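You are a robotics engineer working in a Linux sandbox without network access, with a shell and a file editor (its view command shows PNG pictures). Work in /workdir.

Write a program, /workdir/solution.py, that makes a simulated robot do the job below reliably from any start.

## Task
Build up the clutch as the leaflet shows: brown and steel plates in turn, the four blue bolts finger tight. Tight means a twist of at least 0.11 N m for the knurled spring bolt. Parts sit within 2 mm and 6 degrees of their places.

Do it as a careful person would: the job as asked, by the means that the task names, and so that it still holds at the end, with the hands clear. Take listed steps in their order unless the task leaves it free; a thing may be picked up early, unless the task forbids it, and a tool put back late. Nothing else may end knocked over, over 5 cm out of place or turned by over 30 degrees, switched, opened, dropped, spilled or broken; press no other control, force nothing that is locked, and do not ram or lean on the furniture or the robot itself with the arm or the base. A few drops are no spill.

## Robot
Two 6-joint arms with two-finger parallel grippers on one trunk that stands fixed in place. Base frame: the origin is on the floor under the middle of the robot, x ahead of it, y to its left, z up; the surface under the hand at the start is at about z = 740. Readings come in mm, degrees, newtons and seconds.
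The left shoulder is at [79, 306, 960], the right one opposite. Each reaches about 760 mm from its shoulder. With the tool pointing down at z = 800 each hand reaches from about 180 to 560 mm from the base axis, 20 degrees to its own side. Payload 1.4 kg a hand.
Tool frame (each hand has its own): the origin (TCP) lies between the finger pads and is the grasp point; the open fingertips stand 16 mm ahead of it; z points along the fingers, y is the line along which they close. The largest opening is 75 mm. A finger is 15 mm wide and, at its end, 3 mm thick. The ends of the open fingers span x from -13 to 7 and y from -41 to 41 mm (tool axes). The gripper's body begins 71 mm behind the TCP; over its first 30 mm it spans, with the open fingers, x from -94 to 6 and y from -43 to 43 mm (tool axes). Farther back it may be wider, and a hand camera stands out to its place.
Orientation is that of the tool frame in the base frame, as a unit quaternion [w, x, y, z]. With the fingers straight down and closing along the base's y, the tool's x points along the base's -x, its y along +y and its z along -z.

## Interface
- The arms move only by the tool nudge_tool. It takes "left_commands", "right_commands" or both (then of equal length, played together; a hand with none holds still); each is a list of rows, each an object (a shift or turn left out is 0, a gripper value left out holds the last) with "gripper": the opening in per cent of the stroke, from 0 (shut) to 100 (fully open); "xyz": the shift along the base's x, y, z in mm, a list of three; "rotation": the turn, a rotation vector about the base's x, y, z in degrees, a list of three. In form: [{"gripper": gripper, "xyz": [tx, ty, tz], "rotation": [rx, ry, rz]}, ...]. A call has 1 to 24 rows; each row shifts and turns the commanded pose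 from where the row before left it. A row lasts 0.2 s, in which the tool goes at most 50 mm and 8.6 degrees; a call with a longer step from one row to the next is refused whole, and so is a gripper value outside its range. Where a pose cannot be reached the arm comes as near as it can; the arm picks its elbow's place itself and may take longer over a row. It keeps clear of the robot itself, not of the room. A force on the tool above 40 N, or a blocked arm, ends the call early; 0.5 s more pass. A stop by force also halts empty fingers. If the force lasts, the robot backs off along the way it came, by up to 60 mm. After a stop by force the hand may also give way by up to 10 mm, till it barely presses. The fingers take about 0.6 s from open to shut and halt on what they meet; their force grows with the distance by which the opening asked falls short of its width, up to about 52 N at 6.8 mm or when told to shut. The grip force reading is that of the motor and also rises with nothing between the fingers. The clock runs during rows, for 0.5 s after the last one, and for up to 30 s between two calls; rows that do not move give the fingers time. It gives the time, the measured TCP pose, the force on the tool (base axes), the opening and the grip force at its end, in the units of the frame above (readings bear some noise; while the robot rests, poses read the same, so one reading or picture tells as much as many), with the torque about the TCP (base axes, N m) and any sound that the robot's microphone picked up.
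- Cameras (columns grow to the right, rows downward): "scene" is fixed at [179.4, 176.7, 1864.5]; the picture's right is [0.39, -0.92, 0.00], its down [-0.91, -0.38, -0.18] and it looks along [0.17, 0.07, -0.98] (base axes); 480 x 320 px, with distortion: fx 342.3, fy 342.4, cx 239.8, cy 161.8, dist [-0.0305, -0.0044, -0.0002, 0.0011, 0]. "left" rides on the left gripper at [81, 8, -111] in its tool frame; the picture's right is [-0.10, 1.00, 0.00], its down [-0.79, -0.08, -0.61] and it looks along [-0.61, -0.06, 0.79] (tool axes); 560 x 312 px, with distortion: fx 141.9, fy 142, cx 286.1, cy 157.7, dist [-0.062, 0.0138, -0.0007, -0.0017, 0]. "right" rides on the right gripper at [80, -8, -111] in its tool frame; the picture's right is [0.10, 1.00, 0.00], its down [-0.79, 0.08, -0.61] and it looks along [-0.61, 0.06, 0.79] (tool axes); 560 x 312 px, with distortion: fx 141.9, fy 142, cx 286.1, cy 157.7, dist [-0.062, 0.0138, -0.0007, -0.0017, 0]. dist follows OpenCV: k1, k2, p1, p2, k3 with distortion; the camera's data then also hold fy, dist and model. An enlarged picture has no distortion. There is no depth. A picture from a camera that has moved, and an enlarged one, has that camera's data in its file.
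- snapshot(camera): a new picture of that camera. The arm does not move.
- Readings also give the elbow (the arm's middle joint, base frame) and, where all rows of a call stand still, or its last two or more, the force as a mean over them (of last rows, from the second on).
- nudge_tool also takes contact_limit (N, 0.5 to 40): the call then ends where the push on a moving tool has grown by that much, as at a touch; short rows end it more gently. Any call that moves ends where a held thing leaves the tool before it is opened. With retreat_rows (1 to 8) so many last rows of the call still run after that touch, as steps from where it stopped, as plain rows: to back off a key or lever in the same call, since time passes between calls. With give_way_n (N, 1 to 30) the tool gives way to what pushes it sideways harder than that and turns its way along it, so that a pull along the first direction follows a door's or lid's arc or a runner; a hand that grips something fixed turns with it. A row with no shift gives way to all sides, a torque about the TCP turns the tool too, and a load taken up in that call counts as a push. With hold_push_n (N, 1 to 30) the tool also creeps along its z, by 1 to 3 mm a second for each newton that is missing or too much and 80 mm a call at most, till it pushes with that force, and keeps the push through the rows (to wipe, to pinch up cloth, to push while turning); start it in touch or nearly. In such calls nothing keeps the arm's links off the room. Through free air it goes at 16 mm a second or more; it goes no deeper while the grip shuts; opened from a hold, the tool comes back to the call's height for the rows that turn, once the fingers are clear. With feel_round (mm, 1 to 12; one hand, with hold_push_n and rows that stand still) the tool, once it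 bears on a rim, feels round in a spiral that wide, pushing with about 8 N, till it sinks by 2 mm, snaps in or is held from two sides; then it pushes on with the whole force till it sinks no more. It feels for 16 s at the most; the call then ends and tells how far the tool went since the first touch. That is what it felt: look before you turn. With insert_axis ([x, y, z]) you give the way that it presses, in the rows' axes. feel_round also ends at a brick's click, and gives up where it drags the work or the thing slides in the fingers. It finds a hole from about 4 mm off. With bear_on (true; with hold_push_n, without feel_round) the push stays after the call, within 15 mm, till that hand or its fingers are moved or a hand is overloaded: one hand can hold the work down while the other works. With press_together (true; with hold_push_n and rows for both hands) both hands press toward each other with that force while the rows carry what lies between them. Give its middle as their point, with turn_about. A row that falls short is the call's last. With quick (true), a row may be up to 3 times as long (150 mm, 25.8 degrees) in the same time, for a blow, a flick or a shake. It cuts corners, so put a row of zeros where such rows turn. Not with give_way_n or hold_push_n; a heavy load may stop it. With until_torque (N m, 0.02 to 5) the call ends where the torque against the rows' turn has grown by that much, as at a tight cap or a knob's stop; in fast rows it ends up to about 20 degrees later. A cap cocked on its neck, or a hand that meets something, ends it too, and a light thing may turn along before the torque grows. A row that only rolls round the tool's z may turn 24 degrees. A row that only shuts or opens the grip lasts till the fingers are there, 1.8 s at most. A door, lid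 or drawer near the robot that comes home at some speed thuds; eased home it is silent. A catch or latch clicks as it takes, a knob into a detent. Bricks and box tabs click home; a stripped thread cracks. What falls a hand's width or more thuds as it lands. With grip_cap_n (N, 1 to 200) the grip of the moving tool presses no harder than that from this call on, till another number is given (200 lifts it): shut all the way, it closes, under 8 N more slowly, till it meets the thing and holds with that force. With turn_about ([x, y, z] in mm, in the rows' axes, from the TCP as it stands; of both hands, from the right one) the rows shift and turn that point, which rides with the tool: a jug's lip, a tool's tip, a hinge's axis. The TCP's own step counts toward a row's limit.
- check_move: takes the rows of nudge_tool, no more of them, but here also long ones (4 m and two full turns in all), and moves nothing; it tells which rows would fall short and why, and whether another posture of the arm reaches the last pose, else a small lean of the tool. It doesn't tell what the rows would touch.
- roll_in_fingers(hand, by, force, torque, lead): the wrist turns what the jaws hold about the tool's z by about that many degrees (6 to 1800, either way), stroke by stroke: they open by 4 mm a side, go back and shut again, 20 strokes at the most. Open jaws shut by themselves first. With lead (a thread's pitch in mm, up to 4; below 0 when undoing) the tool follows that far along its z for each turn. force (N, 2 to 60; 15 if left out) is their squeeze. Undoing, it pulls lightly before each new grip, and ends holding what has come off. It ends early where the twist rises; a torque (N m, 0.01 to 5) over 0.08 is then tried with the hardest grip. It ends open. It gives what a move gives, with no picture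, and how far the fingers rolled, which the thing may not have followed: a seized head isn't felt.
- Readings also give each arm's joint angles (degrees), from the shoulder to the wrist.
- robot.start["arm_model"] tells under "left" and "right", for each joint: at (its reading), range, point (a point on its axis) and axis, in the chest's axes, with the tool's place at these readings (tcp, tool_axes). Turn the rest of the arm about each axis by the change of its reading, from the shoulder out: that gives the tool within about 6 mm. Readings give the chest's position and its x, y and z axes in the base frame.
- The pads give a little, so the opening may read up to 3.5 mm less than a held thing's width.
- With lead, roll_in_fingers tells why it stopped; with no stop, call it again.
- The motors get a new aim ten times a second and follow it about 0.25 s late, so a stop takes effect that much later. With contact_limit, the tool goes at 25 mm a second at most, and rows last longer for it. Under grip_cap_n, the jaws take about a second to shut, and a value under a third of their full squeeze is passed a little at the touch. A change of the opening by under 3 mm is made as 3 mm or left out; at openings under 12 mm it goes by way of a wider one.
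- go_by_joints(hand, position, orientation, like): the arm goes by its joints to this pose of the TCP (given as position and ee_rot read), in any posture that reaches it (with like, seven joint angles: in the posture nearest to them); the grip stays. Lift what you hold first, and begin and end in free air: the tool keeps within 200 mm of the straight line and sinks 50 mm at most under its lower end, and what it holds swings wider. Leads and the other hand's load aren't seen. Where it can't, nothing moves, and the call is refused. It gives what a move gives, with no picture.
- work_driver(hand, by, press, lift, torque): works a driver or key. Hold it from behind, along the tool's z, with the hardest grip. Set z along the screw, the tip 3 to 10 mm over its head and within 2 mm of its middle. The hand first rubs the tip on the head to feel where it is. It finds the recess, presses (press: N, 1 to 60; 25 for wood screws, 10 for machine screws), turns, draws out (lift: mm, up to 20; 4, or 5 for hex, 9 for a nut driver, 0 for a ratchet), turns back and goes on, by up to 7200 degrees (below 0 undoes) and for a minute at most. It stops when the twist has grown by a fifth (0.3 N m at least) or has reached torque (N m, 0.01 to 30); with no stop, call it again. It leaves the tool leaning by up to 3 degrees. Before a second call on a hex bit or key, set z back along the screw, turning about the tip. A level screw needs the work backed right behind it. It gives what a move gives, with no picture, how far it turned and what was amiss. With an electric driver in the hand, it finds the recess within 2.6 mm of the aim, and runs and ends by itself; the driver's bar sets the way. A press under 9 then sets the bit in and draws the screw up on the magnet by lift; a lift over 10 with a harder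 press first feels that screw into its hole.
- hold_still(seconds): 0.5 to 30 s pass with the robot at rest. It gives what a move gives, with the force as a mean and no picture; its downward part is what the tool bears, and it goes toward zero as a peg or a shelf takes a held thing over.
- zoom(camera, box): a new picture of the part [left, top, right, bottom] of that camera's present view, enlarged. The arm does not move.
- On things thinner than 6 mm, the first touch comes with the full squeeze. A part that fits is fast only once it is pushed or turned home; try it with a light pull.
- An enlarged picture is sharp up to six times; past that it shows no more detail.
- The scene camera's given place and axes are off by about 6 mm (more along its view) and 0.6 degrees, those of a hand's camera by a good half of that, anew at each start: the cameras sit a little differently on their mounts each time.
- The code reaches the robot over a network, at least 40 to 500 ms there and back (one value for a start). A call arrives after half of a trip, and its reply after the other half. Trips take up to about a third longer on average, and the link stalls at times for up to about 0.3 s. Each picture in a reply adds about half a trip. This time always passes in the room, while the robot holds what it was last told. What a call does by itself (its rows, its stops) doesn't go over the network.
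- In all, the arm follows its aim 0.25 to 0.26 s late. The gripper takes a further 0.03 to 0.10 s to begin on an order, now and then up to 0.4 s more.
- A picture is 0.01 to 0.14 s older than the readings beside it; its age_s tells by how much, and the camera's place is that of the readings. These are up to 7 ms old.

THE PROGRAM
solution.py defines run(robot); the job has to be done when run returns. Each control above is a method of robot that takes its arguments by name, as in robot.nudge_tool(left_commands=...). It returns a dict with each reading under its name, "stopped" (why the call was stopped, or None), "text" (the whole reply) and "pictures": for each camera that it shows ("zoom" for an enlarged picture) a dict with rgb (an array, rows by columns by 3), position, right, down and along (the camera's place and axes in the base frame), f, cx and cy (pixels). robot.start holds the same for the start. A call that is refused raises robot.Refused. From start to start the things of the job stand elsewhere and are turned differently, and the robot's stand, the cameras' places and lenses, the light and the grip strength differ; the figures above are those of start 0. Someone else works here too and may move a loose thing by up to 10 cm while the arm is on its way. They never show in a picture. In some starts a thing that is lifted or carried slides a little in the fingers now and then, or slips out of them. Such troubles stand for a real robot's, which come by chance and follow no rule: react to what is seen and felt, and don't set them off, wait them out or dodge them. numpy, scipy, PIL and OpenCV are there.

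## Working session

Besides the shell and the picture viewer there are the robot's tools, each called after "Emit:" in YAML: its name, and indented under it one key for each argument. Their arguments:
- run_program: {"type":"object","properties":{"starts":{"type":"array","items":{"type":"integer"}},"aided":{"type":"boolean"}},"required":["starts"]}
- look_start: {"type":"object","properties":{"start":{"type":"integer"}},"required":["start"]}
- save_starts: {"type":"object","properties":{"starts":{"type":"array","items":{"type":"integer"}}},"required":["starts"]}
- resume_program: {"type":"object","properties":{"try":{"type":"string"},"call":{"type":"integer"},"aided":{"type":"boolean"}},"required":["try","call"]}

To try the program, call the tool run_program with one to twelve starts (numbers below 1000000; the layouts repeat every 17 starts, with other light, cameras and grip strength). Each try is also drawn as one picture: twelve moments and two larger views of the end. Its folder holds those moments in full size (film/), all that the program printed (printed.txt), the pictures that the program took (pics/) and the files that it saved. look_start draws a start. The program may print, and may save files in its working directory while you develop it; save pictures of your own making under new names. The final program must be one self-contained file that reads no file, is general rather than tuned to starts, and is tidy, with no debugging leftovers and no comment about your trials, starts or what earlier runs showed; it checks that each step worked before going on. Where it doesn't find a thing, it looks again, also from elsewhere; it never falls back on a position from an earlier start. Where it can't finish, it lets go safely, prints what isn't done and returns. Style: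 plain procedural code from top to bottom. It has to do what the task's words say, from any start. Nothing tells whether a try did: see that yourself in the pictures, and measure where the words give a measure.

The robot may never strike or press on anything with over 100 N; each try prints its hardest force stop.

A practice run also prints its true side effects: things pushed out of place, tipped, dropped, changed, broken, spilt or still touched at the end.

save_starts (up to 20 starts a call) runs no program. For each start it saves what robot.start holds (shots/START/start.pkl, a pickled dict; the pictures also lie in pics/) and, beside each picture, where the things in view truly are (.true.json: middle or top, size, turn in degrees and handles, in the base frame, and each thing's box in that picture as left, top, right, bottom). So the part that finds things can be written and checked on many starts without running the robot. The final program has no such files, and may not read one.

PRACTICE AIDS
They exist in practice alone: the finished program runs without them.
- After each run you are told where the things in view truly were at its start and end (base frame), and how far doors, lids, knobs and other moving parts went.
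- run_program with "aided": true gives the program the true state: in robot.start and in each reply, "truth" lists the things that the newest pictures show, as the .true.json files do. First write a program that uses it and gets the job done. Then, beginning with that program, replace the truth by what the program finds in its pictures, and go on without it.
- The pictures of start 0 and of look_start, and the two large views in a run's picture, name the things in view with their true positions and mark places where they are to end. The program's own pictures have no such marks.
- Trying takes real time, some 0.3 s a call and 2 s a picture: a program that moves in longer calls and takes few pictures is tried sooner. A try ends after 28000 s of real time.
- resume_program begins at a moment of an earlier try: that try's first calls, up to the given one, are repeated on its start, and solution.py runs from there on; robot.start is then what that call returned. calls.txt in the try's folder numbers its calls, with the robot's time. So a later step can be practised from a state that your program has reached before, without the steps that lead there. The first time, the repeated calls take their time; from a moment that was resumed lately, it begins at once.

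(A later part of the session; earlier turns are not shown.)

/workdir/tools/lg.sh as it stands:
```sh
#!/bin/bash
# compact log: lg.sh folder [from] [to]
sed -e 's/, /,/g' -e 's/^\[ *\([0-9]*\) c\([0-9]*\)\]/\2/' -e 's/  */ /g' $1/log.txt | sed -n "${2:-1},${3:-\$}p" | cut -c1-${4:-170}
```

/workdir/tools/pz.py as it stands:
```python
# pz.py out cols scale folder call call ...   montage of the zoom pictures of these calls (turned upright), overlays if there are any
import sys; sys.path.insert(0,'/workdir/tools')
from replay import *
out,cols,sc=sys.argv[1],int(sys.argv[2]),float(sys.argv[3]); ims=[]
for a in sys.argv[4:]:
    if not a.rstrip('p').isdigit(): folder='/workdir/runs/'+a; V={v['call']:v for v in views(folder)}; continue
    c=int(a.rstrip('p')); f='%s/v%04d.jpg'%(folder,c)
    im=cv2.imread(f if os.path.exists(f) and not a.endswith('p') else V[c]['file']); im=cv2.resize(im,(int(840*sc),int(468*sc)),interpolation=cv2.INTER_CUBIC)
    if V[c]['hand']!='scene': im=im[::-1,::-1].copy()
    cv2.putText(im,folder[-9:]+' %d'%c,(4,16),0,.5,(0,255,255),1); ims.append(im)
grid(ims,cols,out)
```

Emit:
run_program:
  starts: [0,2,7,16]
  aided: true

```text
start 0: the program ran to its end; ended at 587 s after 223 calls; force stops 0; side effects: cl bolt2 is still touched; picture: runs/028_start0/film.png
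truly, at the start (base frame, mm): clutch basket on its stand middle [499.0, 291.0, 773.0], turned -92.0 degrees; brown friction plate middle [469.0, 674.0, 752.0], turned -68.0 degrees; steel drive plate middle [477.0, 47.0, 752.0], turned -90.0 degrees; brown friction plate middle [468.0, 520.0, 752.0], turned -68.0 degrees; steel drive plate middle [323.0, 47.0, 752.0], turned -90.0 degrees; brown friction plate middle [315.0, 675.0, 752.0], turned -68.0 degrees; steel drive plate middle [323.0, -107.0, 752.0], turned -90.0 degrees; brown friction plate middle [314.0, 521.0, 752.0], turned -68.0 degrees; clutch push rod middle [271.0, 372.0, 762.0], turned -97.0 degrees; clutch pusher middle [264.0, 321.0, 754.0], turned -97.0 degrees; needle thrust bearing middle [258.0, 269.0, 752.0], turned -97.0 degrees; thrust washer middle [251.0, 217.0, 752.0], turned -97.0 degrees; red pressure plate middle [477.0, -107.0, 761.0], turned -90.0 degrees; clutch spring middle [358.0, 361.0, 759.0], turned -97.0 degrees; clutch spring middle [352.0, 310.0, 759.0], turned -97.0 degrees; clutch spring middle [345.0, 258.0, 759.0], turned -97.0 degrees
truly, at the end (base frame, mm): clutch basket on its stand middle [499.0, 292.0, 773.0], turned -92.0 degrees; brown friction plate middle [469.0, 674.0, 752.0], turned -68.0 degrees; steel drive plate middle [477.0, 47.0, 752.0], turned -90.0 degrees; brown friction plate middle [468.0, 520.0, 752.0], turned -68.0 degrees; steel drive plate middle [323.0, 47.0, 752.0], turned -90.0 degrees; brown friction plate middle [315.0, 675.0, 752.0], turned -68.0 degrees; steel drive plate middle [323.0, -107.0, 752.0], turned -90.0 degrees; brown friction plate middle [314.0, 521.0, 752.0], turned -68.0 degrees; clutch pusher middle [265.0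, 320.0, 754.0], turned -97.0 degrees; needle thrust bearing middle [258.0, 269.0, 752.0], turned -97.0 degrees; thrust washer middle [252.0, 217.0, 752.0], turned -97.0 degrees; red pressure plate middle [477.0, -107.0, 761.0], turned -90.0 degrees; clutch spring middle [358.0, 361.0, 759.0], turned -97.0 degrees; clutch spring middle [352.0, 310.0, 759.0], turned -97.0 degrees; clutch spring middle [345.0, 258.0, 759.0], turned -97.0 degrees; clutch spring middle [339.0, 206.0, 759.0], turned -97.0 degrees
the bolt doesn't get tight

start 2: the program ran to its end; ended at 526 s after 294 calls; force stops 0; side effects: cl bolt1 is still touched; picture: runs/028_start2/film.png
truly, at the start (base frame, mm): clutch basket on its stand middle [590.0, 79.0, 773.0], turned -92.0 degrees; brown friction plate middle [584.0, 459.0, 752.0], turned -62.0 degrees; steel drive plate middle [577.0, -153.0, 752.0], turned -90.0 degrees; brown friction plate middle [598.0, 306.0, 752.0], turned -62.0 degrees; steel drive plate middle [423.0, -153.0, 752.0], turned -90.0 degrees; brown friction plate middle [430.0, 445.0, 752.0], turned -62.0 degrees; steel drive plate middle [423.0, -307.0, 752.0], turned -90.0 degrees; brown friction plate middle [444.0, 292.0, 752.0], turned -62.0 degrees; clutch push rod middle [359.0, 143.0, 762.0], turned -93.0 degrees; clutch pusher middle [357.0, 91.0, 754.0], turned -93.0 degrees; needle thrust bearing middle [354.0, 39.0, 752.0], turned -93.0 degrees; thrust washer middle [352.0, -13.0, 752.0], turned -93.0 degrees; red pressure plate middle [577.0, -307.0, 761.0], turned -90.0 degrees; clutch spring middle [456.0, 158.0, 759.0], turned 66.0 degrees; clutch spring middle [458.0, 73.0, 759.0], turned 35.0 degrees; clutch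 spring middle [442.0, 35.0, 759.0], turned -93.0 degrees
truly, at the end (base frame, mm): clutch basket on its stand middle [590.0, 79.0, 773.0], turned -92.0 degrees; brown friction plate middle [584.0, 459.0, 752.0], turned -62.0 degrees; steel drive plate middle [577.0, -153.0, 752.0], turned -90.0 degrees; brown friction plate middle [598.0, 306.0, 752.0], turned -62.0 degrees; steel drive plate middle [423.0, -153.0, 752.0], turned -90.0 degrees; brown friction plate middle [430.0, 445.0, 752.0], turned -62.0 degrees; steel drive plate middle [423.0, -307.0, 752.0], turned -90.0 degrees; brown friction plate middle [444.0, 292.0, 752.0], turned -62.0 degrees; clutch push rod middle [359.0, 143.0, 762.0], turned -93.0 degrees; clutch pusher middle [357.0, 91.0, 754.0], turned -93.0 degrees; needle thrust bearing middle [354.0, 39.0, 752.0], turned -93.0 degrees; thrust washer middle [352.0, -13.0, 752.0], turned -93.0 degrees; red pressure plate middle [577.0, -307.0, 761.0], turned -90.0 degrees; clutch spring middle [456.0, 157.0, 759.0], turned 66.0 degrees; clutch spring middle [458.0, 73.0, 759.0], turned 35.0 degrees; clutch spring middle [442.0, 35.0, 759.0], turned -93.0 degrees
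the left arm stopped: stopped in row 14 (left hand): the held thing left the tool; the commanded pose is now the measured one
the bolt doesn't stand in its post
the bolt doesn't stand in its post
the bolt doesn't stand in its post
the bolt doesn't stand in its post

start 7: the program ran to its end; ended at 589 s after 233 calls; force stops 0; side effects: none; picture: runs/028_start7/film.png
truly, at the start (base frame, mm): clutch basket on its stand middle [548.0, 131.0, 773.0], turned -82.0 degrees; brown friction plate middle [512.0, 496.0, 752.0], turned -70.0 degrees; steel drive plate middle [527.0, -103.0, 752.0], turned -90.0 degrees; brown friction plate middle [506.0, 342.0, 752.0], turned -70.0 degrees; steel drive plate middle [373.0, -103.0, 752.0], turned -90.0 degrees; brown friction plate middle [358.0, 502.0, 752.0], turned -70.0 degrees; steel drive plate middle [373.0, -257.0, 752.0], turned -90.0 degrees; brown friction plate middle [352.0, 348.0, 752.0], turned -70.0 degrees; clutch push rod middle [319.0, 197.0, 762.0], turned -89.0 degrees; clutch pusher middle [320.0, 145.0, 754.0], turned -89.0 degrees; needle thrust bearing middle [321.0, 93.0, 752.0], turned -89.0 degrees; thrust washer middle [322.0, 41.0, 752.0], turned -89.0 degrees; red pressure plate middle [517.0, -244.0, 761.0], turned 14.0 degrees; clutch spring middle [407.0, 199.0, 759.0], turned -89.0 degrees; clutch spring middle [408.0, 147.0, 759.0], turned -89.0 degrees; clutch spring middle [399.0, 75.0, 759.0], turned 157.0 degrees
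truly, at the end (base frame, mm): clutch basket on its stand middle [548.0, 131.0, 773.0], turned -82.0 degrees; brown friction plate middle [512.0, 496.0, 752.0], turned -70.0 degrees; steel drive plate middle [527.0, -103.0, 752.0], turned -90.0 degrees; brown friction plate middle [506.0, 342.0, 752.0], turned -70.0 degrees; steel drive plate middle [373.0, -103.0, 752.0], turned -90.0 degrees; brown friction plate middle [358.0, 502.0, 752.0], turned -70.0 degrees; steel drive plate middle [373.0, -257.0, 752.0], turned -90.0 degrees; brown friction plate middle [352.0, 348.0, 752.0], turned -70.0 degrees; clutch push rod middle [319.0, 197.0, 762.0], turned -89.0 degrees; clutch pusher middle [320.0, 145.0, 754.0], turned -89.0 degrees; needle thrust bearing middle [321.0, 93.0, 752.0], turned -89.0 degrees; thrust washer middle [323.0, 41.0, 752.0], turned -89.0 degrees; red pressure plate middle [517.0, -244.0, 761.0], turned 14.0 degrees; clutch spring middle [407.0, 199.0, 759.0], turned -89.0 degrees; clutch spring middle [408.0, 147.0, 759.0], turned -89.0 degrees; clutch spring middle [399.0, 75.0, 759.0], turned 157.0 degrees

start 16: the program ran to its end; ended at 549 s after 317 calls; force stops 0; side effects: none; picture: runs/028_start16/film.png
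truly, at the start (base frame, mm): clutch basket on its stand middle [639.0, 27.0, 773.0], turned -86.0 degrees; brown friction plate middle [662.0, 422.0, 752.0], turned -68.0 degrees; steel drive plate middle [627.0, -203.0, 752.0], turned -90.0 degrees; brown friction plate middle [659.0, 268.0, 752.0], turned -68.0 degrees; steel drive plate middle [473.0, -203.0, 752.0], turned -90.0 degrees; brown friction plate middle [508.0, 425.0, 752.0], turned -68.0 degrees; steel drive plate middle [473.0, -357.0, 752.0], turned -90.0 degrees; brown friction plate middle [505.0, 271.0, 752.0], turned -68.0 degrees; clutch pusher middle [423.0, 45.0, 754.0], turned -92.0 degrees; needle thrust bearing middle [421.0, -7.0, 752.0], turned -92.0 degrees; thrust washer middle [420.0, -59.0, 752.0], turned -92.0 degrees; red pressure plate middle [627.0, -357.0, 761.0], turned -90.0 degrees; clutch spring middle [512.0, 94.0, 759.0], turned -92.0 degrees; clutch spring middle [675.0, -88.0, 755.0], turned -126.0 degrees; clutch spring middle [521.0, 2.0, 759.0], turned 32.0 degrees; clutch spring middle [508.0, -62.0, 759.0], turned -92.0 degrees
truly, at the end (base frame, mm): clutch basket on its stand middle [639.0, 27.0, 773.0], turned -86.0 degrees; brown friction plate middle [662.0, 422.0, 752.0], turned -68.0 degrees; steel drive plate middle [627.0, -203.0, 752.0], turned -90.0 degrees; brown friction plate middle [659.0, 268.0, 752.0], turned -68.0 degrees; steel drive plate middle [473.0, -203.0, 752.0], turned -90.0 degrees; brown friction plate middle [508.0, 425.0, 752.0], turned -68.0 degrees; steel drive plate middle [473.0, -357.0, 752.0], turned -90.0 degrees; brown friction plate middle [505.0, 271.0, 752.0], turned -68.0 degrees; clutch pusher middle [423.0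, 45.0, 754.0], turned -92.0 degrees; needle thrust bearing middle [421.0, -7.0, 752.0], turned -92.0 degrees; thrust washer middle [420.0, -59.0, 752.0], turned -92.0 degrees; red pressure plate middle [627.0, -357.0, 761.0], turned -90.0 degrees; clutch spring middle [496.0, 71.0, 759.0], turned -82.0 degrees; clutch spring middle [675.0, -88.0, 755.0], turned -126.0 degrees; clutch spring middle [521.0, 2.0, 759.0], turned 32.0 degrees; clutch spring middle [508.0, -62.0, 759.0], turned -92.0 degrees
the left arm stopped: stopped in row 14 (left hand): the held thing left the tool; the commanded pose is now the measured one
```

```bash
cd /workdir; tools/lg.sh runs/028_start0 | grep -v ' basket 0\.[6-9][0-9]* $' | cut -c1-150 | head -120
```

```text
1 mount left 0.77 [4.22,-3.51,-3.19,0.11,-0.02,-0.07]
2 mount right 0.58 [-0.43,0.38,-1.32,0.05,-0.04,0.02]
31 find scene {'basket': (1,[0.91,0.2]),'green tr': (1,[0.98,0.36]),'brown pl': (4,[1.0,1.0,1.0,0.99,0.2]),'steel pl': (3,[1.0,1.0,1.0,0.49]),'pressur
33 green tray 1.0 ([-23.87,-7.83,4.41,-0.36,4.24,1.03],np.float64(1.0))
47 find left {'bolt': (4,[1.0,0.95,0.94,0.9,0.46])}
47 plan left bolt 12 -29.48 28.03
49 green tray 0.85 ([6.57,5.24,-8.24,0.03,1.0,0.02],np.float64(0.97))
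50 find left {'bolt': (3,[1.0,1.0,1.0,0.33,0.31])}
50 found bolt [-1.04,-0.51,0.24,0.19,-0.42,1.13] 3 True
50 plan left bolt 12 -18.36 31.71
52 part 0.96 [3.07,-0.55,0.86,0.03,0.01,0.04]
52 steer 0.0 aside [-3.65,-1.2,0.35] above 17.08 turn 1.0 pressed 0.0
54 part 1.0 [1.13,-0.13,0.09,0.02,-0.01,0.01]
54 steer 0.0 aside [-1.71,-0.29,0.16] above -1.6 turn 0.66 pressed 0.0
56 part 0.98 [0.32,-0.73,-0.37,0.04,0.02,-0.04]
56 steer 0.0 aside [-0.67,0.48,0.05] above 0.14 turn 0.4 pressed 0.0
57 grip 17.8 52.1 [0.46,-0.68,-0.14,0.04,0.32,0.23]
59 held 0.84 [0.55,-0.08,-0.15,0.5,0.13,-0.0] 17.8
59 bring left bolt 25 4.73 [-2.05,50.86,68.7,53.06,90.5,1.78]
61 basket 0.95 ([0.28,-8.02,20.57,-0.81,-1.33,0.2],np.float64(1.0))
62 held 0.82 [0.36,-0.03,-0.02,0.33,0.08,-0.0] 17.8
64 held 0.87 [0.31,-0.01,0.28,0.31,-0.43,0.02] 17.8
64 steer 3.5 aside [-1.06,0.26,0.07] above 11.99 turn 0.67 pressed 0.0
66 held 0.96 [0.43,0.02,0.14,0.31,-0.37,0.03] 17.8
66 steer 3.5 aside [-1.62,-0.18,0.11] above 2.39 turn 0.39 pressed 0.0
68 held 0.96 [0.51,0.04,0.09,0.44,-0.58,0.05] 17.8
68 steer 3.5 aside [-0.58,-0.79,0.04] above 3.51 turn 0.78 pressed 0.0
70 held 0.9 [0.39,0.01,0.19,0.36,-0.38,0.04] 17.8
70 steer 3.5 aside [0.77,1.03,-0.06] above 4.47 turn 0.67 pressed 0.0
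72 held 0.94 [0.47,0.07,0.16,0.5,-0.52,0.04] 17.8
72 steer 3.5 aside [1.34,-0.18,-0.09] above 3.85 turn 0.78 pressed 0.0
74 held 0.91 [0.49,0.02,0.14,0.47,-0.55,0.04] 17.8
74 steer 3.5 aside [0.04,0.72,-0.01] above 2.99 turn 0.81 pressed 0.0
76 lower -2.5 aside [-0.12,0.73,0.0] above -1.82 turn 0.92 [0.0,-0.4,2.1]
78 lower -5.5 aside [0.03,0.65,-0.01] above -4.51 turn 0.95 [-0.3,-0.4,1.2]
81 bolt 0.91 [0.0,-0.02,72.44,-0.0,0.0,0.0]
81 stroke 12 70 70
83 basket 0.8 ([0.1,0.68,-0.62,-0.12,0.52,0.09],np.float64(1.0))
85 basket 0.83 ([1.53,0.4,0.28,0.04,-0.29,0.04],np.float64(1.0))
87 basket 0.88 ([0.77,0.23,0.54,0.26,-0.27,-0.01],np.float64(1.0))
89 basket 0.86 ([0.26,-0.36,-0.15,0.24,-0.05,0.1],np.float64(1.0))
91 basket 0.84 ([-0.79,0.55,-0.22,0.2,0.31,0.04],np.float64(1.0))
92 steer 0.0 aside [0.37,-0.59,-0.05] above 20.37 turn 0.73 pressed 0.0
94 steer 0.0 aside [-0.47,3.61,0.26] above 1.15 turn 1.0 pressed 0.0
96 steer 0.0 aside [1.1,0.7,0.02] above 0.87 turn 1.25 pressed 0.0
97 stroke 0 head 72.44 twist 0.08 [0.05,-0.07,0.05] [-6.0,-1.3,4.1] 18.1 8.8 [1.21,-0.38,0.07] 0.55
98 back [-0.99,-0.2,0.0] -2.13 [0.0,0.0,0.0]
99 steer 0.0 aside [-2.21,-0.75,-0.01] above -2.45 turn 2.07 pressed 0.0
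101 steer 0.0 aside [1.53,2.11,0.11] above 0.81 turn 1.08 pressed 1.53
103 steer 0.0 aside [0.37,0.16,0.0] above -0.38 turn 1.38 pressed 0.0
104 stroke 1 head 72.05 twist 0.06 [-0.01,0.0,0.05] [-2.8,-0.3,3.8] 18.1 10.5 [0.94,0.02,-1.04] 0.6
105 back [0.27,-1.35,0.0] 0.07 [0.08,0.6,1.28]
106 stroke 2 head 71.66 twist 0.01 [-0.03,-0.07,0.03] [4.7,-0.2,5.0] 18.1 9.3 [0.07,0.72,0.15] 2.29
108 bolt 0.76 [0.01,0.08,71.22,-0.01,0.0,-0.0]
108 back [-2.22,-0.44,0.0] 1.13 [-0.74,0.71,1.24]
109 stroke 3 head 71.24 twist 0.04 [-0.02,-0.08,0.06] [4.2,-0.5,6.2] 18.1 10.1 [-0.39,1.73,0.67] 2.1
110 back [0.91,0.38,0.0] -0.74 [-0.55,2.06,0.56]
111 stroke 4 head 70.85 twist 0.06 [-0.08,0.02,0.05] [-6.5,-0.3,-0.4] 18.1 10.6 [0.44,-1.07,-0.84] 1.92
112 back [1.02,0.41,0.0] 0.23 [-0.51,1.47,1.01]
113 stroke 5 head 70.46 twist 0.08 [0.0,-0.05,0.07] [-2.4,0.1,2.4] 18.1 10.6 [0.57,0.14,-0.45] 1.93
115 bolt 0.77 [0.07,0.05,70.11,-0.01,0.01,0.0]
115 back [-1.04,2.2,0.0] 0.52 [-0.47,0.81,0.87]
116 stroke 6 head 70.1 twist 0.07 [-0.05,0.0,0.04] [-7.4,-0.7,1.0] 18.1 10.7 [0.7,0.74,0.31] 1.34
117 back [0.87,-0.62,0.0] -0.46 [0.98,0.98,0.56]
118 stroke 7 head 69.71 twist 0.12 [-0.02,0.06,0.1] [-5.9,-0.5,-0.1] 18.1 10.5 [0.73,-0.15,-0.41] 1.76
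119 back [1.08,-0.39,0.0] 0.59 [0.46,0.61,0.84]
120 stroke 8 head 69.32 twist 0.11 [0.02,-0.1,0.08] [-6.6,-1.3,1.2] 18.1 10.9 [0.66,0.15,-0.82] 2.15
122 bolt 0.7 [0.04,0.06,69.01,-0.01,0.01,0.0]
122 back [-1.83,1.37,0.0] -0.66 [0.03,0.07,0.49]
123 stroke 9 head 68.98 twist 0.03 [-0.03,0.03,0.05] [4.3,-0.1,2.0] 18.1 10.1 [0.28,1.36,-0.38] 1.45
124 back [0.0,-0.7,0.0] 2.77 [1.16,0.84,0.88]
125 steer 0.0 aside [-1.57,-0.71,-0.02] above 2.23 turn 1.77 pressed 0.0
127 steer 0.0 aside [-0.57,2.07,0.15] above 1.14 turn 1.01 pressed 0.0
128 stroke 10 head 68.59 twist -0.0 [-0.06,-0.01,0.02] [5.6,0.0,5.7] 18.1 9.8 [0.91,0.56,0.71] 1.07
129 back [2.49,-1.99,0.0] -2.48 [0.76,0.98,-0.78]
130 steer 0.0 aside [1.25,-2.59,-0.21] above -2.87 turn 2.06 pressed 0.0
132 steer 0.0 aside [-0.01,2.36,0.16] above 0.82 turn 1.2 pressed 1.63
134 steer 0.0 aside [0.73,1.57,0.09] above -0.2 turn 1.8 pressed 0.0
135 stroke 11 head 68.2 twist 0.06 [0.03,-0.01,0.06] [3.2,-0.3,3.1] 18.1 10.6 [1.32,-0.74,-0.1] 0.35
137 bolt 0.79 [0.01,0.08,67.74,-0.01,0.01,-0.0]
137 back [-1.69,-1.22,0.0] 0.39 [-0.86,-0.05,0.71]
138 stroke 12 head 67.76 twist 0.08 [-0.02,0.05,0.06] [-6.4,0.3,-0.8] 18.1 10.5 [0.32,0.86,0.1] 1.69
139 back [1.05,1.36,0.0] -0.04 [-1.22,1.14,0.48]
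140 stroke 13 head 67.38 twist 0.08 [0.0,-0.03,0.06] [-6.4,-0.8,0.1] 18.1 10.5 [0.52,-0.44,-0.4] 2.15
141 back [-0.05,0.78,0.0] 1.05 [-0.64,0.28,0.5]
142 stroke 14 head 66.99 twist 0.06 [0.0,-0.03,0.03] [-6.6,-1.5,0.5] 18.1 10.0 [0.32,0.46,0.4] 1.76
144 bolt 0.63 [0.08,0.04,66.61,-0.01,0.01,0.0]
144 back [-1.59,0.52,0.0] -0.91 [-0.19,0.16,-0.13]
145 stroke 15 head 66.61 twist 0.17 [0.04,-0.02,0.13] [-6.5,-0.6,-0.2] 18.1 10.6 [-0.28,1.96,-0.2] 1.8
146 back [-0.27,-0.79,0.0] 1.04 [0.41,0.97,0.42]
147 stroke 16 head 66.22 twist 0.15 [0.01,-0.03,0.13] [-4.2,0.4,-0.3] 18.1 10.3 [-0.38,1.16,-0.9] 2.66
148 back [0.62,-0.71,0.0] 1.36 [0.01,1.27,-0.21]
149 stroke 17 head 66.0 twist 0.17 [0.0,0.02,0.2] [6.0,0.7,3.6] 18.1 13.6 [-0.68,1.36,-1.2] 2.77
151 bolt 0.76 [0.03,0.06,66.39,-0.01,0.01,-0.0]
151 back [-2.06,0.02,0.0] -0.74 [-0.51,1.06,-1.02]
152 stroke 18 head 66.26 twist 0.23 [-0.01,-0.02,0.19] [-6.7,-0.6,0.4] 18.1 10.2 [-0.28,2.36,-0.4] 2.03
154 bolt 0.74 [0.01,0.07,66.24,-0.01,0.0,-0.0]
154 back [-0.35,-0.95,0.0] -0.55 [-0.11,2.23,-0.57]
155 stroke 19 head 66.16 twist 0.13 [0.08,-0.08,0.09] [-5.9,-1.0,-1.3] 18.1 10.8 [-0.58,2.76,0.2] 2.12
156 back [0.32,1.05,0.0] 0.27 [-0.58,2.61,-0.25]
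157 stroke 20 head 66.0 twist 0.23 [-0.05,0.0,0.2] [-6.3,-0.3,-0.4] 18.1 12.8 [-0.48,2.26,-1.1] 2.66
159 bolt 0.79 [0.04,0.07,66.46,-0.01,0.01,-0.0]
159 back [-2.41,-1.11,0.0] 0.94 [-0.04,2.23,-0.41]
160 stroke 21 head 66.31 twist 0.15 [0.02,-0.04,0.14] [-2.3,0.2,0.3] 18.1 9.7 [-0.08,2.06,-0.6] 2.01
161 back [3.52,0.01,0.0] -0.31 [-0.21,3.81,-0.97]
162 steer 0.0 aside [2.59,-0.11,-0.06] above -0.55 turn 2.02 pressed 0.0
164 steer 0.0 aside [1.53,2.61,0.15] above 0.65 turn 1.02 pressed 1.71
166 steer 0.0 aside [1.15,0.39,0.0] above -0.43 turn 1.34 pressed 0.0
167 stroke 22 head 66.0 twist 0.19 [0.04,-0.01,0.16] [-7.0,0.2,-0.8] 18.1 10.4 [0.62,0.76,-1.3] 0.86
168 back [0.15,-0.37,0.0] -0.96 [-0.89,1.81,-0.78]
169 stroke 23 head 66.0 twist 0.17 [0.02,-0.05,0.14] [-5.8,0.1,0.6] 18.1 11.0 [-0.58,2.36,-0.6] 2.26
171 bolt 0.78 [0.02,0.06,66.35,-0.01,0.0,0.0]
171 back [-2.98,0.36,0.0] 0.45 [-1.13,1.79,-0.2]
172 stroke 24 head 66.23 twist 0.07 [-0.02,-0.02,0.09] [4.6,-0.6,3.6] 18.1 10.4 [-0.48,2.96,-0.4] 2.13
173 back [1.02,-0.36,0.0] 0.78 [-0.34,3.41,-0.48]
174 stroke 25 head 66.0 twist 0.19 [0.03,-0.01,0.16] [-5.4,-0.1,0.1] 18.1 10.6 [-0.28,1.66,-1.2] 2.32
175 back [0.15,-0.21,0.0] -0.82 [-0.75,2.9,-0.94]
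176 stroke 26 head 66.0 twist 0.12 [0.01,-0.03,0.11] [-1.9,0.0,0.1] 18.1 11.2 [-0.58,2.76,-0.6] 2.55
178 bolt 0.82 [-0.01,0.09,66.36,-0.01,0.01,-0.0]
178 back [-1.96,-0.16,0.0] -0.26 [-0.9,2.85,-0.45]
```

```bash
cd /workdir; for s in 2 7 16; do echo == $s; tools/lg.sh runs/028_start$s | grep -E 'stroke|bolt 0|TROUBLE|STOP|DONE|SEAT|TEXT|LIMIT|CRASH' | sed -e 's/ 18\.[0-9] / /' | cut -c1-112 | head -48; done; ls runs/028_start0 | grep -v '^v0'; tail -3 runs/028_start0/calls.txt | cut -c1-600
```

```text
== 2
82 stroke 52 60 60
106 stroke 0 head 72.61 twist 0.1 [0.0,0.03,0.05] [-9.4,1.0,2.2] 11.8 [-0.05,-1.87,-1.79] 0.65
113 stroke 1 head 72.28 twist 0.1 [0.04,0.07,0.08] [-4.9,0.4,2.6] 12.7 [-0.36,-2.47,-1.66] 0.91
120 stroke 2 head 71.94 twist 0.08 [0.02,0.01,0.04] [-8.2,1.2,2.9] 11.9 [-0.77,-2.67,-1.93] 0.5
122 bolt 0.84 [0.01,0.04,71.87,-0.01,0.02,-0.0]
128 stroke 3 head 71.78 twist 0.09 [0.01,0.01,0.04] [-8.4,1.7,3.3] 11.9 [-0.58,-1.17,-1.67] 0.61
135 stroke 4 head 71.45 twist 0.08 [0.01,0.05,0.04] [-8.5,0.0,3.1] 12.5 [0.11,-2.37,-2.03] 0.76
142 stroke 5 head 71.12 twist 0.13 [0.04,0.05,0.07] [-9.6,0.1,2.4] 11.5 [-0.4,-1.37,-1.7] 0.74
144 bolt 0.89 [0.03,0.01,71.01,-0.01,0.01,0.0]
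154 stroke 6 head 70.94 twist 0.1 [0.0,0.09,0.07] [-5.3,0.9,1.7] 15.9 [0.09,-1.27,-4.32] 1.22
163 stroke 7 head 70.6 twist 0.15 [-0.03,0.0,0.08] [-9.6,1.4,0.3] 17.2 [0.28,0.03,-3.49] 0.94
165 stroke 8 head 70.27 twist 0.13 [0.0,0.02,0.06] [-7.7,-1.5,-0.1] 8.9 [-0.33,1.13,-0.55] 2.18
167 bolt 0.88 [-0.01,0.03,70.21,-0.01,0.02,-0.0]
175 stroke 9 head 70.12 twist 0.13 [0.0,0.1,0.06] [-9.2,0.4,1.4] 15.7 [0.06,-0.07,-3.0] 0.96
177 stroke 10 head 69.78 twist 0.12 [-0.01,0.04,0.07] [-8.6,-1.9,-0.1] 8.7 [0.05,-1.07,-0.87] 1.37
184 stroke 11 head 69.45 twist 0.02 [0.06,0.06,0.06] [6.4,-0.4,3.5] 15.2 [0.44,-1.67,-3.43] 0.77
186 bolt 0.93 [0.03,0.01,69.34,-0.0,0.01,0.0]
192 stroke 12 head 69.27 twist 0.11 [-0.01,0.09,0.05] [-9.1,1.1,0.1] 17.5 [0.23,-1.17,-3.35] 1.29
194 stroke 13 head 68.93 twist 0.1 [0.0,0.04,0.05] [-7.3,-2.1,0.2] 8.6 [-0.58,-0.37,-0.52] 2.32
203 stroke 14 head 68.6 twist 0.07 [0.01,0.07,0.03] [-8.6,0.8,0.8] 12.3 [0.31,-2.57,-2.39] 0.81
205 bolt 0.88 [0.01,0.04,68.54,-0.02,0.0,-0.0]
211 stroke 15 head 68.45 twist 0.11 [0.03,0.06,0.06] [-9.3,0.7,0.9] 11.3 [-0.1,-1.57,-1.09] 0.88
218 stroke 16 head 68.12 twist 0.15 [0.07,0.04,0.09] [-9.4,-0.6,-0.1] 15.8 [0.8,-0.77,-2.89] 0.99
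220 stroke 17 head 67.79 twist 0.15 [0.03,0.04,0.08] [-8.0,-1.1,0.5] 9.0 [-0.5,1.53,-0.69] 1.87
222 bolt 0.9 [-0.02,0.05,67.63,-0.01,0.01,0.0]
228 stroke 18 head 67.57 twist 0.09 [0.08,0.03,0.06] [-4.5,0.2,0.8] 11.5 [0.1,-0.37,-1.99] 1.07
235 stroke 19 head 67.24 twist 0.14 [0.06,0.04,0.08] [-9.4,0.2,0.9] 11.5 [0.2,-1.37,-2.59] 0.75
237 stroke 20 head 66.91 twist 0.1 [0.01,0.09,0.05] [-6.4,-2.1,-1.0] 11.8 [-0.3,0.13,-1.69] 1.96
239 bolt 0.93 [0.0,0.02,66.86,-0.01,-0.0,0.0]
245 stroke 21 head 66.76 twist 0.12 [0.01,-0.01,0.12] [-3.5,-3.9,0.1] 10.3 [1.7,-5.97,-1.29] 0.67
247 stroke 22 head 66.43 twist 0.12 [-0.01,0.07,0.12] [0.3,-1.6,1.2] 16.2 [-0.3,0.93,-0.79] 1.76
249 stroke 23 head 66.1 twist 0.15 [-0.05,0.04,0.1] [-7.7,-2.1,0.1] 16.6 [0.2,-0.87,-0.59] 1.79
251 bolt 0.89 [0.0,0.02,66.71,-0.01,0.01,0.0]
257 stroke 24 head 66.47 twist 0.15 [0.03,0.05,0.13] [-8.3,-3.5,0.0] 17.9 15.4 [1.7,-5.47,-1.79] 0.71
259 stroke 25 head 66.14 twist 0.14 [-0.01,0.04,0.13] [-1.1,-1.3,-0.2] 12.5 [-0.6,1.03,-0.89] 1.83
262 stroke 26 head 66.0 twist 0.15 [-0.01,0.02,0.09] [-6.7,-1.8,-3.1] 12.3 [0.0,-0.37,-1.39] 2.04
264 bolt 0.92 [0.05,-0.02,66.7,0.0,-0.0,0.0]
270 stroke 27 head 66.47 twist 0.16 [0.03,-0.02,0.15] [-9.7,-3.5,-0.2] 12.1 [1.6,-5.77,-3.09] 0.35
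277 STOP stopped in row 14 (left hand): the held thing left the tool; the commanded pose is now the measured one
277 TROUBLE bolt the left arm stopped: stopped in row 14 (left hand): the held thing left the tool; the commande
279 bolt 0.35 [0.01,0.01,76.6,-0.0,0.0,-0.0]
279 TROUBLE bolt the bolt doesn't stand in its post
280 bolt 0.34 [-0.03,-0.03,70.53,-0.0,0.0,0.0]
280 TROUBLE bolt the bolt doesn't stand in its post
281 bolt 0.37 [-0.01,-0.0,76.59,0.0,0.0,-0.0]
281 TROUBLE bolt the bolt doesn't stand in its post
282 bolt 0.32 [-0.03,-0.03,70.31,0.0,-0.0,0.0]
282 TROUBLE bolt the bolt doesn't stand in its post
== 7
75 stroke 28 70 70
95 stroke 0 head 72.56 twist 0.06 [0.07,0.01,0.04] [-7.3,0.2,1.5] 10.5 [-0.83,0.55,-0.53] 1.64
102 stroke 1 head 72.17 twist 0.1 [0.09,-0.02,0.07] [-6.8,1.5,2.6] 12.4 [-1.14,2.05,-2.04] 1.62
105 stroke 2 head 71.78 twist 0.12 [0.02,0.05,0.06] [-8.3,1.3,1.5] 11.7 [-1.65,2.65,-1.65] 1.44
107 bolt 0.6 [-0.02,0.07,71.7,-0.01,0.01,-0.0]
117 stroke 3 head 71.6 twist 0.07 [0.05,0.05,0.03] [-8.7,1.4,2.6] 11.5 [-1.25,1.76,-1.37] 1.06
119 stroke 4 head 71.21 twist 0.07 [-0.01,0.01,0.06] [-8.6,-0.6,-3.9] 16.4 [-0.86,-0.54,-2.28] 1.18
130 stroke 5 head 70.82 twist 0.15 [0.09,0.06,0.11] [-9.4,0.6,-1.6] 16.5 [-0.77,1.37,-2.9] 1.17
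132 bolt 0.52 [-0.0,0.04,70.81,-0.01,0.01,-0.0]
133 stroke 6 head 70.68 twist 0.15 [0.08,-0.14,0.1] [-8.5,0.3,1.0] 15.3 [-0.97,1.37,-1.06] 1.16
135 stroke 7 head 70.29 twist 0.14 [0.04,0.08,0.09] [-8.2,0.9,-1.5] 16.0 [-1.08,0.97,-2.27] 1.8
137 stroke 8 head 69.9 twist 0.15 [0.02,0.05,0.08] [-8.0,1.4,-0.7] 16.4 [-1.99,3.78,-1.48] 1.98
139 bolt 0.7 [0.06,-0.01,69.6,-0.01,0.01,0.0]
143 stroke 9 head 69.57 twist 0.08 [0.1,0.01,0.09] [1.7,-0.1,2.5] 12.5 [-1.2,1.58,-1.45] 1.85
150 stroke 10 head 69.18 twist 0.08 [0.06,-0.03,0.04] [-9.2,1.3,-0.1] 13.4 [-0.81,1.39,-1.96] 1.84
152 stroke 11 head 68.79 twist 0.08 [0.02,0.02,0.05] [-8.3,0.4,0.0] 10.7 [-1.22,1.59,-0.67] 1.59
154 bolt 0.65 [0.14,-0.1,68.12,-0.0,0.02,0.0]
158 stroke 12 head 68.21 twist 0.09 [0.03,0.04,0.05] [-9.2,2.3,-0.8] 11.3 [-1.33,1.39,-0.88] 1.14
160 stroke 13 head 67.82 twist 0.08 [0.02,0.02,0.05] [-7.8,-0.1,-3.0] 13.4 [-1.33,1.99,-2.68] 1.48
167 stroke 14 head 67.43 twist 0.08 [0.08,0.03,0.05] [-9.1,1.0,-0.9] 9.7 [-1.13,0.89,-1.48] 1.59
169 bolt 0.6 [0.02,0.04,66.82,-0.01,0.01,-0.0]
173 stroke 15 head 66.89 twist 0.06 [-0.01,-0.04,0.08] [-9.4,0.1,-1.7] 10.0 [-0.33,-4.01,-1.18] 1.03
175 stroke 16 head 66.51 twist 0.23 [-0.02,-0.02,0.22] [-8.6,-0.5,-2.7] 16.0 [-0.93,-0.31,-0.68] 2.35
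177 stroke 17 head 66.12 twist 0.17 [-0.02,0.03,0.16] [-8.2,0.1,0.1] 12.1 [-0.83,-1.51,-1.08] 1.81
179 bolt 0.62 [0.06,0.0,66.7,-0.01,0.01,-0.0]
180 stroke 18 head 66.47 twist 0.23 [-0.03,-0.04,0.19] [-8.8,0.1,-2.9] 11.5 [-0.73,0.19,-0.78] 1.7
182 stroke 19 head 66.08 twist 0.19 [-0.01,0.0,0.14] [-8.4,0.0,-2.6] 12.4 [-1.43,0.99,-0.88] 2.02
187 stroke 20 head 66.0 twist 0.16 [0.01,-0.05,0.15] [-8.8,0.4,-0.3] 12.2 [-0.43,-1.81,-1.88] 1.02
189 bolt 0.62 [0.09,-0.03,66.37,-0.0,0.01,0.0]
199 stroke 21 head 66.25 twist 0.14 [0.04,0.02,0.14] [-1.4,0.1,2.7] 12.0 [-0.73,-0.51,-1.98] 1.36
202 stroke 22 head 66.0 twist 0.13 [0.0,0.01,0.11] [-4.5,-0.1,-1.8] 10.9 [-0.63,-1.01,-0.88] 1.48
204 stroke 23 head 66.0 twist 0.15 [-0.03,0.0,0.11] [-8.3,-0.7,-1.0] 11.2 [-0.63,-0.41,0.62] 1.81
206 bolt 0.53 [0.1,-0.07,66.97,-0.0,0.02,0.0]
207 stroke 24 head 66.65 twist 0.18 [-0.01,0.02,0.13] [-8.9,-0.4,-1.9] 12.2 [-0.93,0.29,-0.58] 1.43
209 stroke 25 head 66.26 twist 0.16 [0.02,0.03,0.13] [-8.6,-1.8,-0.3] 12.2 [-0.53,-1.31,-1.38] 1.69
211 stroke 26 head 66.0 twist 0.22 [-0.04,0.01,0.19] [-8.4,-0.6,-0.4] 12.0 [-0.53,-0.91,-1.18] 2.31
213 bolt 0.65 [0.11,-0.06,66.85,-0.01,0.01,0.0]
214 stroke 27 head 66.57 twist 0.19 [0.06,-0.02,0.16] [-8.5,-0.3,-2.5] 11.7 [-0.63,-0.61,-1.58] 1.64
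221 stroke 28 head 66.18 twist 0.16 [0.03,-0.03,0.15] [-9.4,0.9,-2.5] 12.3 [-0.33,-1.91,-1.68] 0.77
223 stroke 29 head 66.0 twist 0.17 [0.02,-0.01,0.15] [-8.0,-0.2,-2.8] 11.4 [-0.93,-0.11,-0.38] 1.72
225 bolt 0.7 [0.16,-0.11,66.77,-0.0,0.02,0.0]
233 LIMIT
== 16
78 stroke 52 35 35
94 stroke 0 head 72.64 twist 0.1 [0.01,0.05,0.08] [-5.5,1.5,2.2] 15.1 [1.5,-1.35,0.04] 0.89
105 stroke 1 head 72.45 twist 0.16 [-0.03,0.03,0.1] [-10.8,1.9,1.0] 15.3 [2.1,0.25,0.33] 0.4
107 stroke 2 head 72.25 twist 0.1 [-0.06,-0.01,0.05] [-10.3,2.1,1.8] 14.7 [1.51,0.26,-0.38] 1.71
109 bolt 0.69 [0.03,0.03,72.05,-0.0,-0.01,-0.0]
115 stroke 3 head 72.05 twist 0.1 [0.0,0.05,0.08] [-5.8,1.7,2.0] 11.6 [1.82,-0.73,0.02] 0.68
118 stroke 4 head 71.86 twist 0.14 [-0.11,0.03,0.07] [-7.7,-0.2,-0.7] 15.8 [2.53,0.07,0.32] 2.17
120 stroke 5 head 71.66 twist 0.14 [-0.05,0.05,0.07] [-9.7,2.8,2.8] 15.7 [-0.66,1.28,-0.49] 1.8
122 bolt 0.94 [0.02,0.01,71.42,-0.0,0.02,0.0]
123 stroke 6 head 71.44 twist 0.11 [-0.06,0.11,0.08] [-2.3,-0.3,0.2] 21.0 [1.55,0.98,-1.56] 2.2
125 stroke 7 head 71.24 twist 0.14 [-0.07,0.05,0.07] [-9.6,2.6,1.5] 20.9 [-0.14,0.29,-1.17] 1.7
127 stroke 8 head 71.05 twist 0.16 [-0.06,0.06,0.09] [-8.7,2.1,1.5] 14.6 [1.07,1.1,-0.07] 2.09
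129 bolt 0.77 [0.02,0.05,70.81,-0.0,0.01,-0.0]
137 stroke 9 head 70.82 twist 0.08 [-0.04,0.02,0.06] [-10.3,3.3,2.3] 16.1 [2.58,-1.6,0.65] 0.44
146 stroke 10 head 70.63 twist 0.14 [-0.07,0.0,0.08] [-11.0,1.9,0.5] 15.3 [2.69,-0.09,0.45] 0.62
148 stroke 11 head 70.43 twist 0.07 [-0.05,0.04,0.06] [-1.0,-0.6,0.6] 11.9 [2.6,-0.29,0.54] 2.14
150 bolt 0.78 [0.03,-0.01,70.28,0.0,0.02,-0.0]
156 stroke 12 head 70.27 twist 0.11 [0.0,0.04,0.07] [-9.1,1.6,1.2] 15.9 [2.41,-0.48,-0.29] 0.79
163 stroke 13 head 70.07 twist 0.09 [-0.08,0.07,0.05] [-9.1,2.4,0.0] 21.4 [1.82,-0.38,-1.6] 0.92
165 stroke 14 head 69.88 twist 0.18 [-0.01,-0.05,0.12] [-11.3,2.7,2.2] 14.6 [2.22,0.83,1.19] 1.67
167 bolt 0.72 [0.02,-0.05,69.83,-0.0,-0.01,0.0]
173 stroke 15 head 69.78 twist 0.11 [0.02,-0.02,0.07] [-9.7,1.6,0.5] 13.9 [2.83,-0.07,-0.11] 0.5
182 stroke 16 head 69.59 twist 0.07 [-0.07,0.1,0.06] [-0.7,0.3,2.3] 21.8 [1.84,-0.16,-0.82] 0.67
184 stroke 17 head 69.39 twist 0.14 [-0.09,-0.01,0.11] [-7.6,0.7,-0.3] 15.7 [2.85,-0.76,0.68] 2.71
186 bolt 0.66 [0.01,-0.05,69.24,-0.0,-0.0,0.0]
192 stroke 18 head 69.23 twist 0.11 [-0.04,0.02,0.06] [-9.7,2.0,0.5] 21.6 [2.46,0.95,-1.25] 0.92
203 stroke 19 head 69.03 twist 0.08 [0.04,-0.01,0.07] [-5.6,2.0,3.9] 16.6 [0.06,-0.24,-0.26] 1.14
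210 stroke 20 head 68.84 twist 0.15 [-0.02,0.02,0.1] [-10.9,2.7,0.8] 14.7 [2.47,-0.44,0.73] 0.33
212 bolt 0.81 [0.03,0.0,68.6,-0.0,0.02,-0.0]
213 stroke 21 head 68.62 twist 0.17 [-0.03,0.12,0.08] [-10.7,2.5,2.8] 17.8 [0.18,1.57,-0.15] 1.71
215 stroke 22 head 68.42 twist 0.15 [-0.13,0.06,0.09] [-6.4,-0.5,-2.6] 21.0 [1.79,1.17,-0.93] 2.62
226 stroke 23 head 68.23 twist 0.11 [0.02,0.03,0.08] [-9.5,3.0,1.5] 15.3 [1.59,-0.73,1.27] 0.84
228 bolt 0.79 [0.02,-0.01,68.09,-0.0,0.01,-0.0]
234 stroke 24 head 68.07 twist 0.11 [-0.02,0.02,0.08] [-9.4,2.7,-0.9] 11.9 [2.69,-0.43,0.77] 0.58
236 stroke 25 head 67.88 twist 0.13 [-0.11,0.03,0.07] [-7.6,-0.5,-0.1] 16.1 [2.29,0.97,0.47] 2.41
238 stroke 26 head 67.68 twist 0.15 [-0.09,0.05,0.1] [-7.1,0.9,-1.0] 18.0 [1.49,1.57,-0.03] 2.75
240 bolt 0.93 [0.03,-0.02,67.46,-0.0,0.02,0.0]
241 stroke 27 head 67.47 twist 0.16 [-0.05,0.04,0.08] [-9.6,1.9,1.7] 14.3 [1.79,1.17,0.77] 1.73
243 stroke 28 head 67.27 twist 0.07 [0.01,0.13,0.06] [0.4,-1.1,0.9] 15.7 [1.39,1.77,-0.33] 2.03
245 stroke 29 head 67.08 twist 0.18 [-0.04,0.06,0.11] [-7.6,1.3,0.3] 16.3 [1.19,1.97,-0.03] 2.48
247 bolt 0.86 [0.0,0.01,66.92,0.01,0.01,-0.0]
248 stroke 30 head 66.91 twist 0.13 [-0.01,-0.03,0.06] [-8.8,1.7,1.6] 16.5 [1.99,1.17,1.07] 1.79
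255 stroke 31 head 66.72 twist 0.24 [-0.04,0.0,0.21] [-8.9,2.0,1.0] 16.0 [3.39,-1.13,0.07] 0.62
264 stroke 32 head 66.52 twist 0.18 [-0.06,0.03,0.16] [-8.7,0.6,0.0] 14.6 [5.09,-3.23,1.47] 0.69
266 bolt 0.94 [0.03,0.08,66.51,-0.01,0.02,-0.0]
272 stroke 33 head 66.45 twist 0.2 [-0.05,0.01,0.18] [-9.7,0.8,-1.1] 14.7 [4.89,-2.63,0.47] 0.73
274 stroke 34 head 66.26 twist 0.14 [-0.06,0.01,0.1] [-7.0,-1.5,-3.0] 14.9 [3.59,-0.43,-0.23] 2.1
276 stroke 35 head 66.06 twist 0.19 [-0.05,0.04,0.14] [-6.8,-0.2,0.8] 15.6 [2.19,1.07,-0.73] 2.62
calls.txt
film
film.png
log.txt
pics
printed.txt
solution.py
views.pkl
221 576.0 s nudge_tool
222 581.3 s nudge_tool
223 587.0 s nudge_tool
```

```bash
cd /workdir; tools/lg.sh runs/028_start2 | grep -v ' basket 0\.[6-9][0-9]* $' | sed -n '44,84p' | cut -c1-120; echo; tools/lg.sh runs/028_start16 | grep -v ' basket 0\.[6-9][0-9]* $' | grep -E 'back' | cut -c1-100 | head -24;  tools/lg.sh runs/028_start16 | tail -22 | cut -c1-140; sed -n '105,113p' runs/028_start2/calls.txt
```

```text
108 steer 0.0 aside [6.34,-2.58,0.12] above 1.67 turn 1.03 pressed 0.0
110 steer 0.0 aside [-5.7,3.08,-0.14] above -1.99 turn 0.86 pressed 0.0
112 steer 0.0 aside [0.31,1.31,-0.03] above 1.21 turn 0.86 pressed 0.0
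113 stroke 1 head 72.28 twist 0.1 [0.04,0.07,0.08] [-4.9,0.4,2.6] 18.2 12.7 [-0.36,-2.47,-1.66] 0.91
114 back [0.07,-0.66,0.0] -2.15 [-3.75,1.39,-1.11]
115 steer 0.0 aside [2.8,1.84,-0.02] above -2.07 turn 1.26 pressed 0.0
117 steer 0.0 aside [-3.29,1.9,-0.08] above 1.34 turn 0.91 pressed 0.0
119 steer 0.0 aside [0.46,0.16,-0.0] above 0.75 turn 1.03 pressed 0.0
120 stroke 2 head 71.94 twist 0.08 [0.02,0.01,0.04] [-8.2,1.2,2.9] 18.2 11.9 [-0.77,-2.67,-1.93] 0.5
122 bolt 0.84 [0.01,0.04,71.87,-0.01,0.02,-0.0]
122 back [2.51,2.1,0.0] -0.47 [-4.04,1.66,0.18]
123 steer 0.0 aside [1.96,3.16,-0.07] above -0.79 turn 0.93 pressed 0.0
125 steer 0.0 aside [-2.3,2.15,-0.08] above 1.59 turn 0.62 pressed 0.0
127 steer 0.0 aside [-0.34,0.31,-0.01] above 0.39 turn 0.58 pressed 0.0
128 stroke 3 head 71.78 twist 0.09 [0.01,0.01,0.04] [-8.4,1.7,3.3] 18.1 11.9 [-0.58,-1.17,-1.67] 0.61
129 back [0.75,-3.96,0.0] 1.09 [-4.39,-0.27,0.46]
130 steer 0.0 aside [3.56,0.01,0.03] above 0.41 turn 0.65 pressed 0.0
132 steer 0.0 aside [-6.32,2.44,-0.13] above -0.72 turn 0.61 pressed 0.0
134 steer 0.0 aside [1.06,0.87,-0.01] above 1.66 turn 0.72 pressed 0.0
135 stroke 4 head 71.45 twist 0.08 [0.01,0.05,0.04] [-8.5,0.0,3.1] 18.2 12.5 [0.11,-2.37,-2.03] 0.76
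136 back [-3.28,1.16,0.0] -1.1 [-6.26,1.27,-0.19]
137 steer 0.0 aside [-0.52,3.53,-0.1] above -0.75 turn 1.07 pressed 0.0
139 steer 0.0 aside [-1.92,3.44,-0.11] above 1.3 turn 0.52 pressed 0.0
141 steer 0.0 aside [-0.57,0.6,-0.02] above 0.75 turn 0.62 pressed 0.0
142 stroke 5 head 71.12 twist 0.13 [0.04,0.05,0.07] [-9.6,0.1,2.4] 18.1 11.5 [-0.4,-1.37,-1.7] 0.74
144 bolt 0.89 [0.03,0.01,71.01,-0.01,0.01,0.0]
144 back [1.95,2.38,0.0] 0.35 [-4.3,1.99,0.47]
145 steer 0.0 aside [1.58,2.87,-0.06] above -0.09 turn 0.79 pressed 0.0
147 steer 0.0 aside [-3.19,0.04,-0.03] above 0.77 turn 0.93 pressed 0.0
149 steer 0.0 aside [0.49,2.71,-0.07] above -0.97 turn 0.88 pressed 0.0
151 steer 0.0 aside [-0.51,-0.35,0.0] above 2.3 turn 0.59 pressed 0.0
153 steer 0.0 aside [-0.16,0.49,-0.02] above -1.17 turn 1.01 pressed 0.0
154 stroke 6 head 70.94 twist 0.1 [0.0,0.09,0.07] [-5.3,0.9,1.7] 18.8 15.9 [0.09,-1.27,-4.32] 1.22
155 back [-1.73,-4.03,0.0] 3.25 [-4.29,0.14,0.26]
156 steer 0.0 aside [0.88,-0.65,0.03] above 3.18 turn 0.91 pressed 0.0
158 steer 0.0 aside [-3.78,3.34,-0.13] above 1.18 turn 1.01 pressed 0.0
160 steer 0.0 aside [0.43,0.18,-0.0] above 2.34 turn 0.94 pressed 0.0
162 steer 0.0 aside [-0.24,0.0,-0.0] above -1.15 turn 1.08 pressed 0.0
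163 stroke 7 head 70.6 twist 0.15 [-0.03,0.0,0.08] [-9.6,1.4,0.3] 18.8 17.2 [0.28,0.03,-3.49] 0.94
164 back [-0.82,-1.13,0.0] 0.02 [-5.03,2.67,-1.69]
165 stroke 8 head 70.27 twist 0.13 [0.0,0.02,0.06] [-7.7,-1.5,-0.1] 18.2 8.9 [-0.33,1.13,-0.55] 2.18

95 back [2.0,-3.39,0.0] 0.41 [0.0,0.0,0.0]
106 back [-0.67,0.28,0.0] 1.31 [-1.59,1.74,-0.25]
109 back [-0.68,3.35,0.0] -3.95 [-1.16,1.66,-1.03]
116 back [-0.18,-3.43,0.0] 0.14 [-0.35,-0.22,1.34]
119 back [-1.81,2.29,0.0] 0.75 [-0.67,1.81,1.26]
122 back [1.0,-1.29,0.0] 0.88 [0.67,0.69,0.81]
124 back [-0.98,0.89,0.0] 0.01 [-0.08,1.33,0.28]
126 back [0.26,0.27,0.0] 1.27 [0.61,0.93,0.28]
129 back [-2.68,-0.05,0.0] -4.88 [0.49,0.74,-0.49]
138 back [2.97,-1.75,0.0] 2.73 [2.06,1.1,2.44]
147 back [1.21,-0.77,0.0] 1.44 [0.1,1.76,0.8]
150 back [-1.9,3.85,0.0] -2.07 [-0.71,2.06,-0.06]
157 back [1.78,-3.3,0.0] 1.37 [0.88,0.03,1.18]
164 back [-1.27,-1.57,0.0] 2.06 [-0.58,1.74,0.36]
167 back [0.8,5.19,0.0] -3.11 [-0.02,2.82,-0.88]
174 back [0.35,-4.43,0.0] 3.55 [0.14,-0.33,0.98]
183 back [0.51,-1.55,0.0] 0.67 [-0.61,2.23,-1.15]
186 back [-1.94,6.41,0.0] -5.04 [-1.1,3.08,-1.55]
193 back [0.97,-4.5,0.0] 5.02 [0.83,-0.45,1.47]
204 back [3.51,-0.97,0.0] -0.61 [-0.3,2.08,-1.54]
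212 back [-1.92,1.22,0.0] 0.34 [-2.48,2.22,-1.17]
214 back [0.85,-1.38,0.0] -0.74 [-1.2,1.74,-1.38]
216 back [-2.92,1.87,0.0] -0.34 [-1.87,2.44,-0.93]
228 back [2.37,2.46,0.0] -1.81 [0.07,1.7,-0.73]
297 steer 0.0 aside [-4.16,-0.03,0.06] above -0.45 turn 1.15 pressed 0.0
299 basket 0.75 
299 steer 0.0 aside [0.97,1.69,-0.09] above -0.08 turn 1.49 pressed 0.0
300 stroke 43 head 66.16 twist 0.14 [-0.05,0.03,0.12] [-7.8,-0.2,0.5] 18.0 15.2 [5.19,-3.13,-0.33] 0.81
301 back [0.5,-0.02,0.0] 2.58 [3.02,-0.19,1.66]
302 basket 0.75 
302 steer 0.0 aside [2.16,2.96,-0.17] above 2.61 turn 1.94 pressed 0.0
304 basket 0.75 
304 steer 0.0 aside [-4.19,-0.93,0.1] above -0.85 turn 1.4 pressed 0.0
306 basket 0.75 
306 steer 0.0 aside [0.12,0.86,-0.04] above 0.62 turn 0.4 pressed 0.0
307 STOP stopped in row 14 (left hand): the held thing left the tool; the commanded pose is now the measured one [-2.7,0.6,-0.3] [0.5,-0.9,-
307 TROUBLE bolt the left arm stopped: stopped in row 14 (left hand): the held thing left the tool; the commanded pose is now the measured o
309 basket 0.78 
309 bolt 0.93 [-0.05,-0.03,66.66,0.02,0.01,-0.0]
309 stroke 52 35 35
311 basket 0.75 ([0.94,-0.03,-0.46,-0.0,-0.04,0.08],np.float64(1.0))
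313 basket 0.78 ([2.78,-4.14,-0.5,-0.86,-1.01,0.06],np.float64(1.0))
315 basket 0.84 ([2.81,-1.2,-2.69,-0.28,-1.04,-0.12],np.float64(1.0))
316 basket 0.82 
316 steer 0.0 aside [3.32,-3.4,0.1] above 26.02 turn 0.19 pressed 0.0
317 LIMIT
105 111.8 s zoom
106 116.9 s nudge_tool
107 121.3 s nudge_tool
108 121.3 s zoom
109 124.0 s nudge_tool
110 124.1 s zoom
111 126.5 s nudge_tool
112 126.6 s zoom
113 131.7 s nudge_tool
```

```bash
cd /workdir; python3 tools/pz.py /tmp/m.png 3 0.6 028_start2 122 264 276 279 280 272; ls runs/028_start2/film | head -20
```

```text
00_0s.png
01_53s.png
02_72s.png
03_100s.png
04_132s.png
05_155s.png
06_197s.png
07_235s.png
08_293s.png
09_370s.png
10_440s.png
11_526s.png
```

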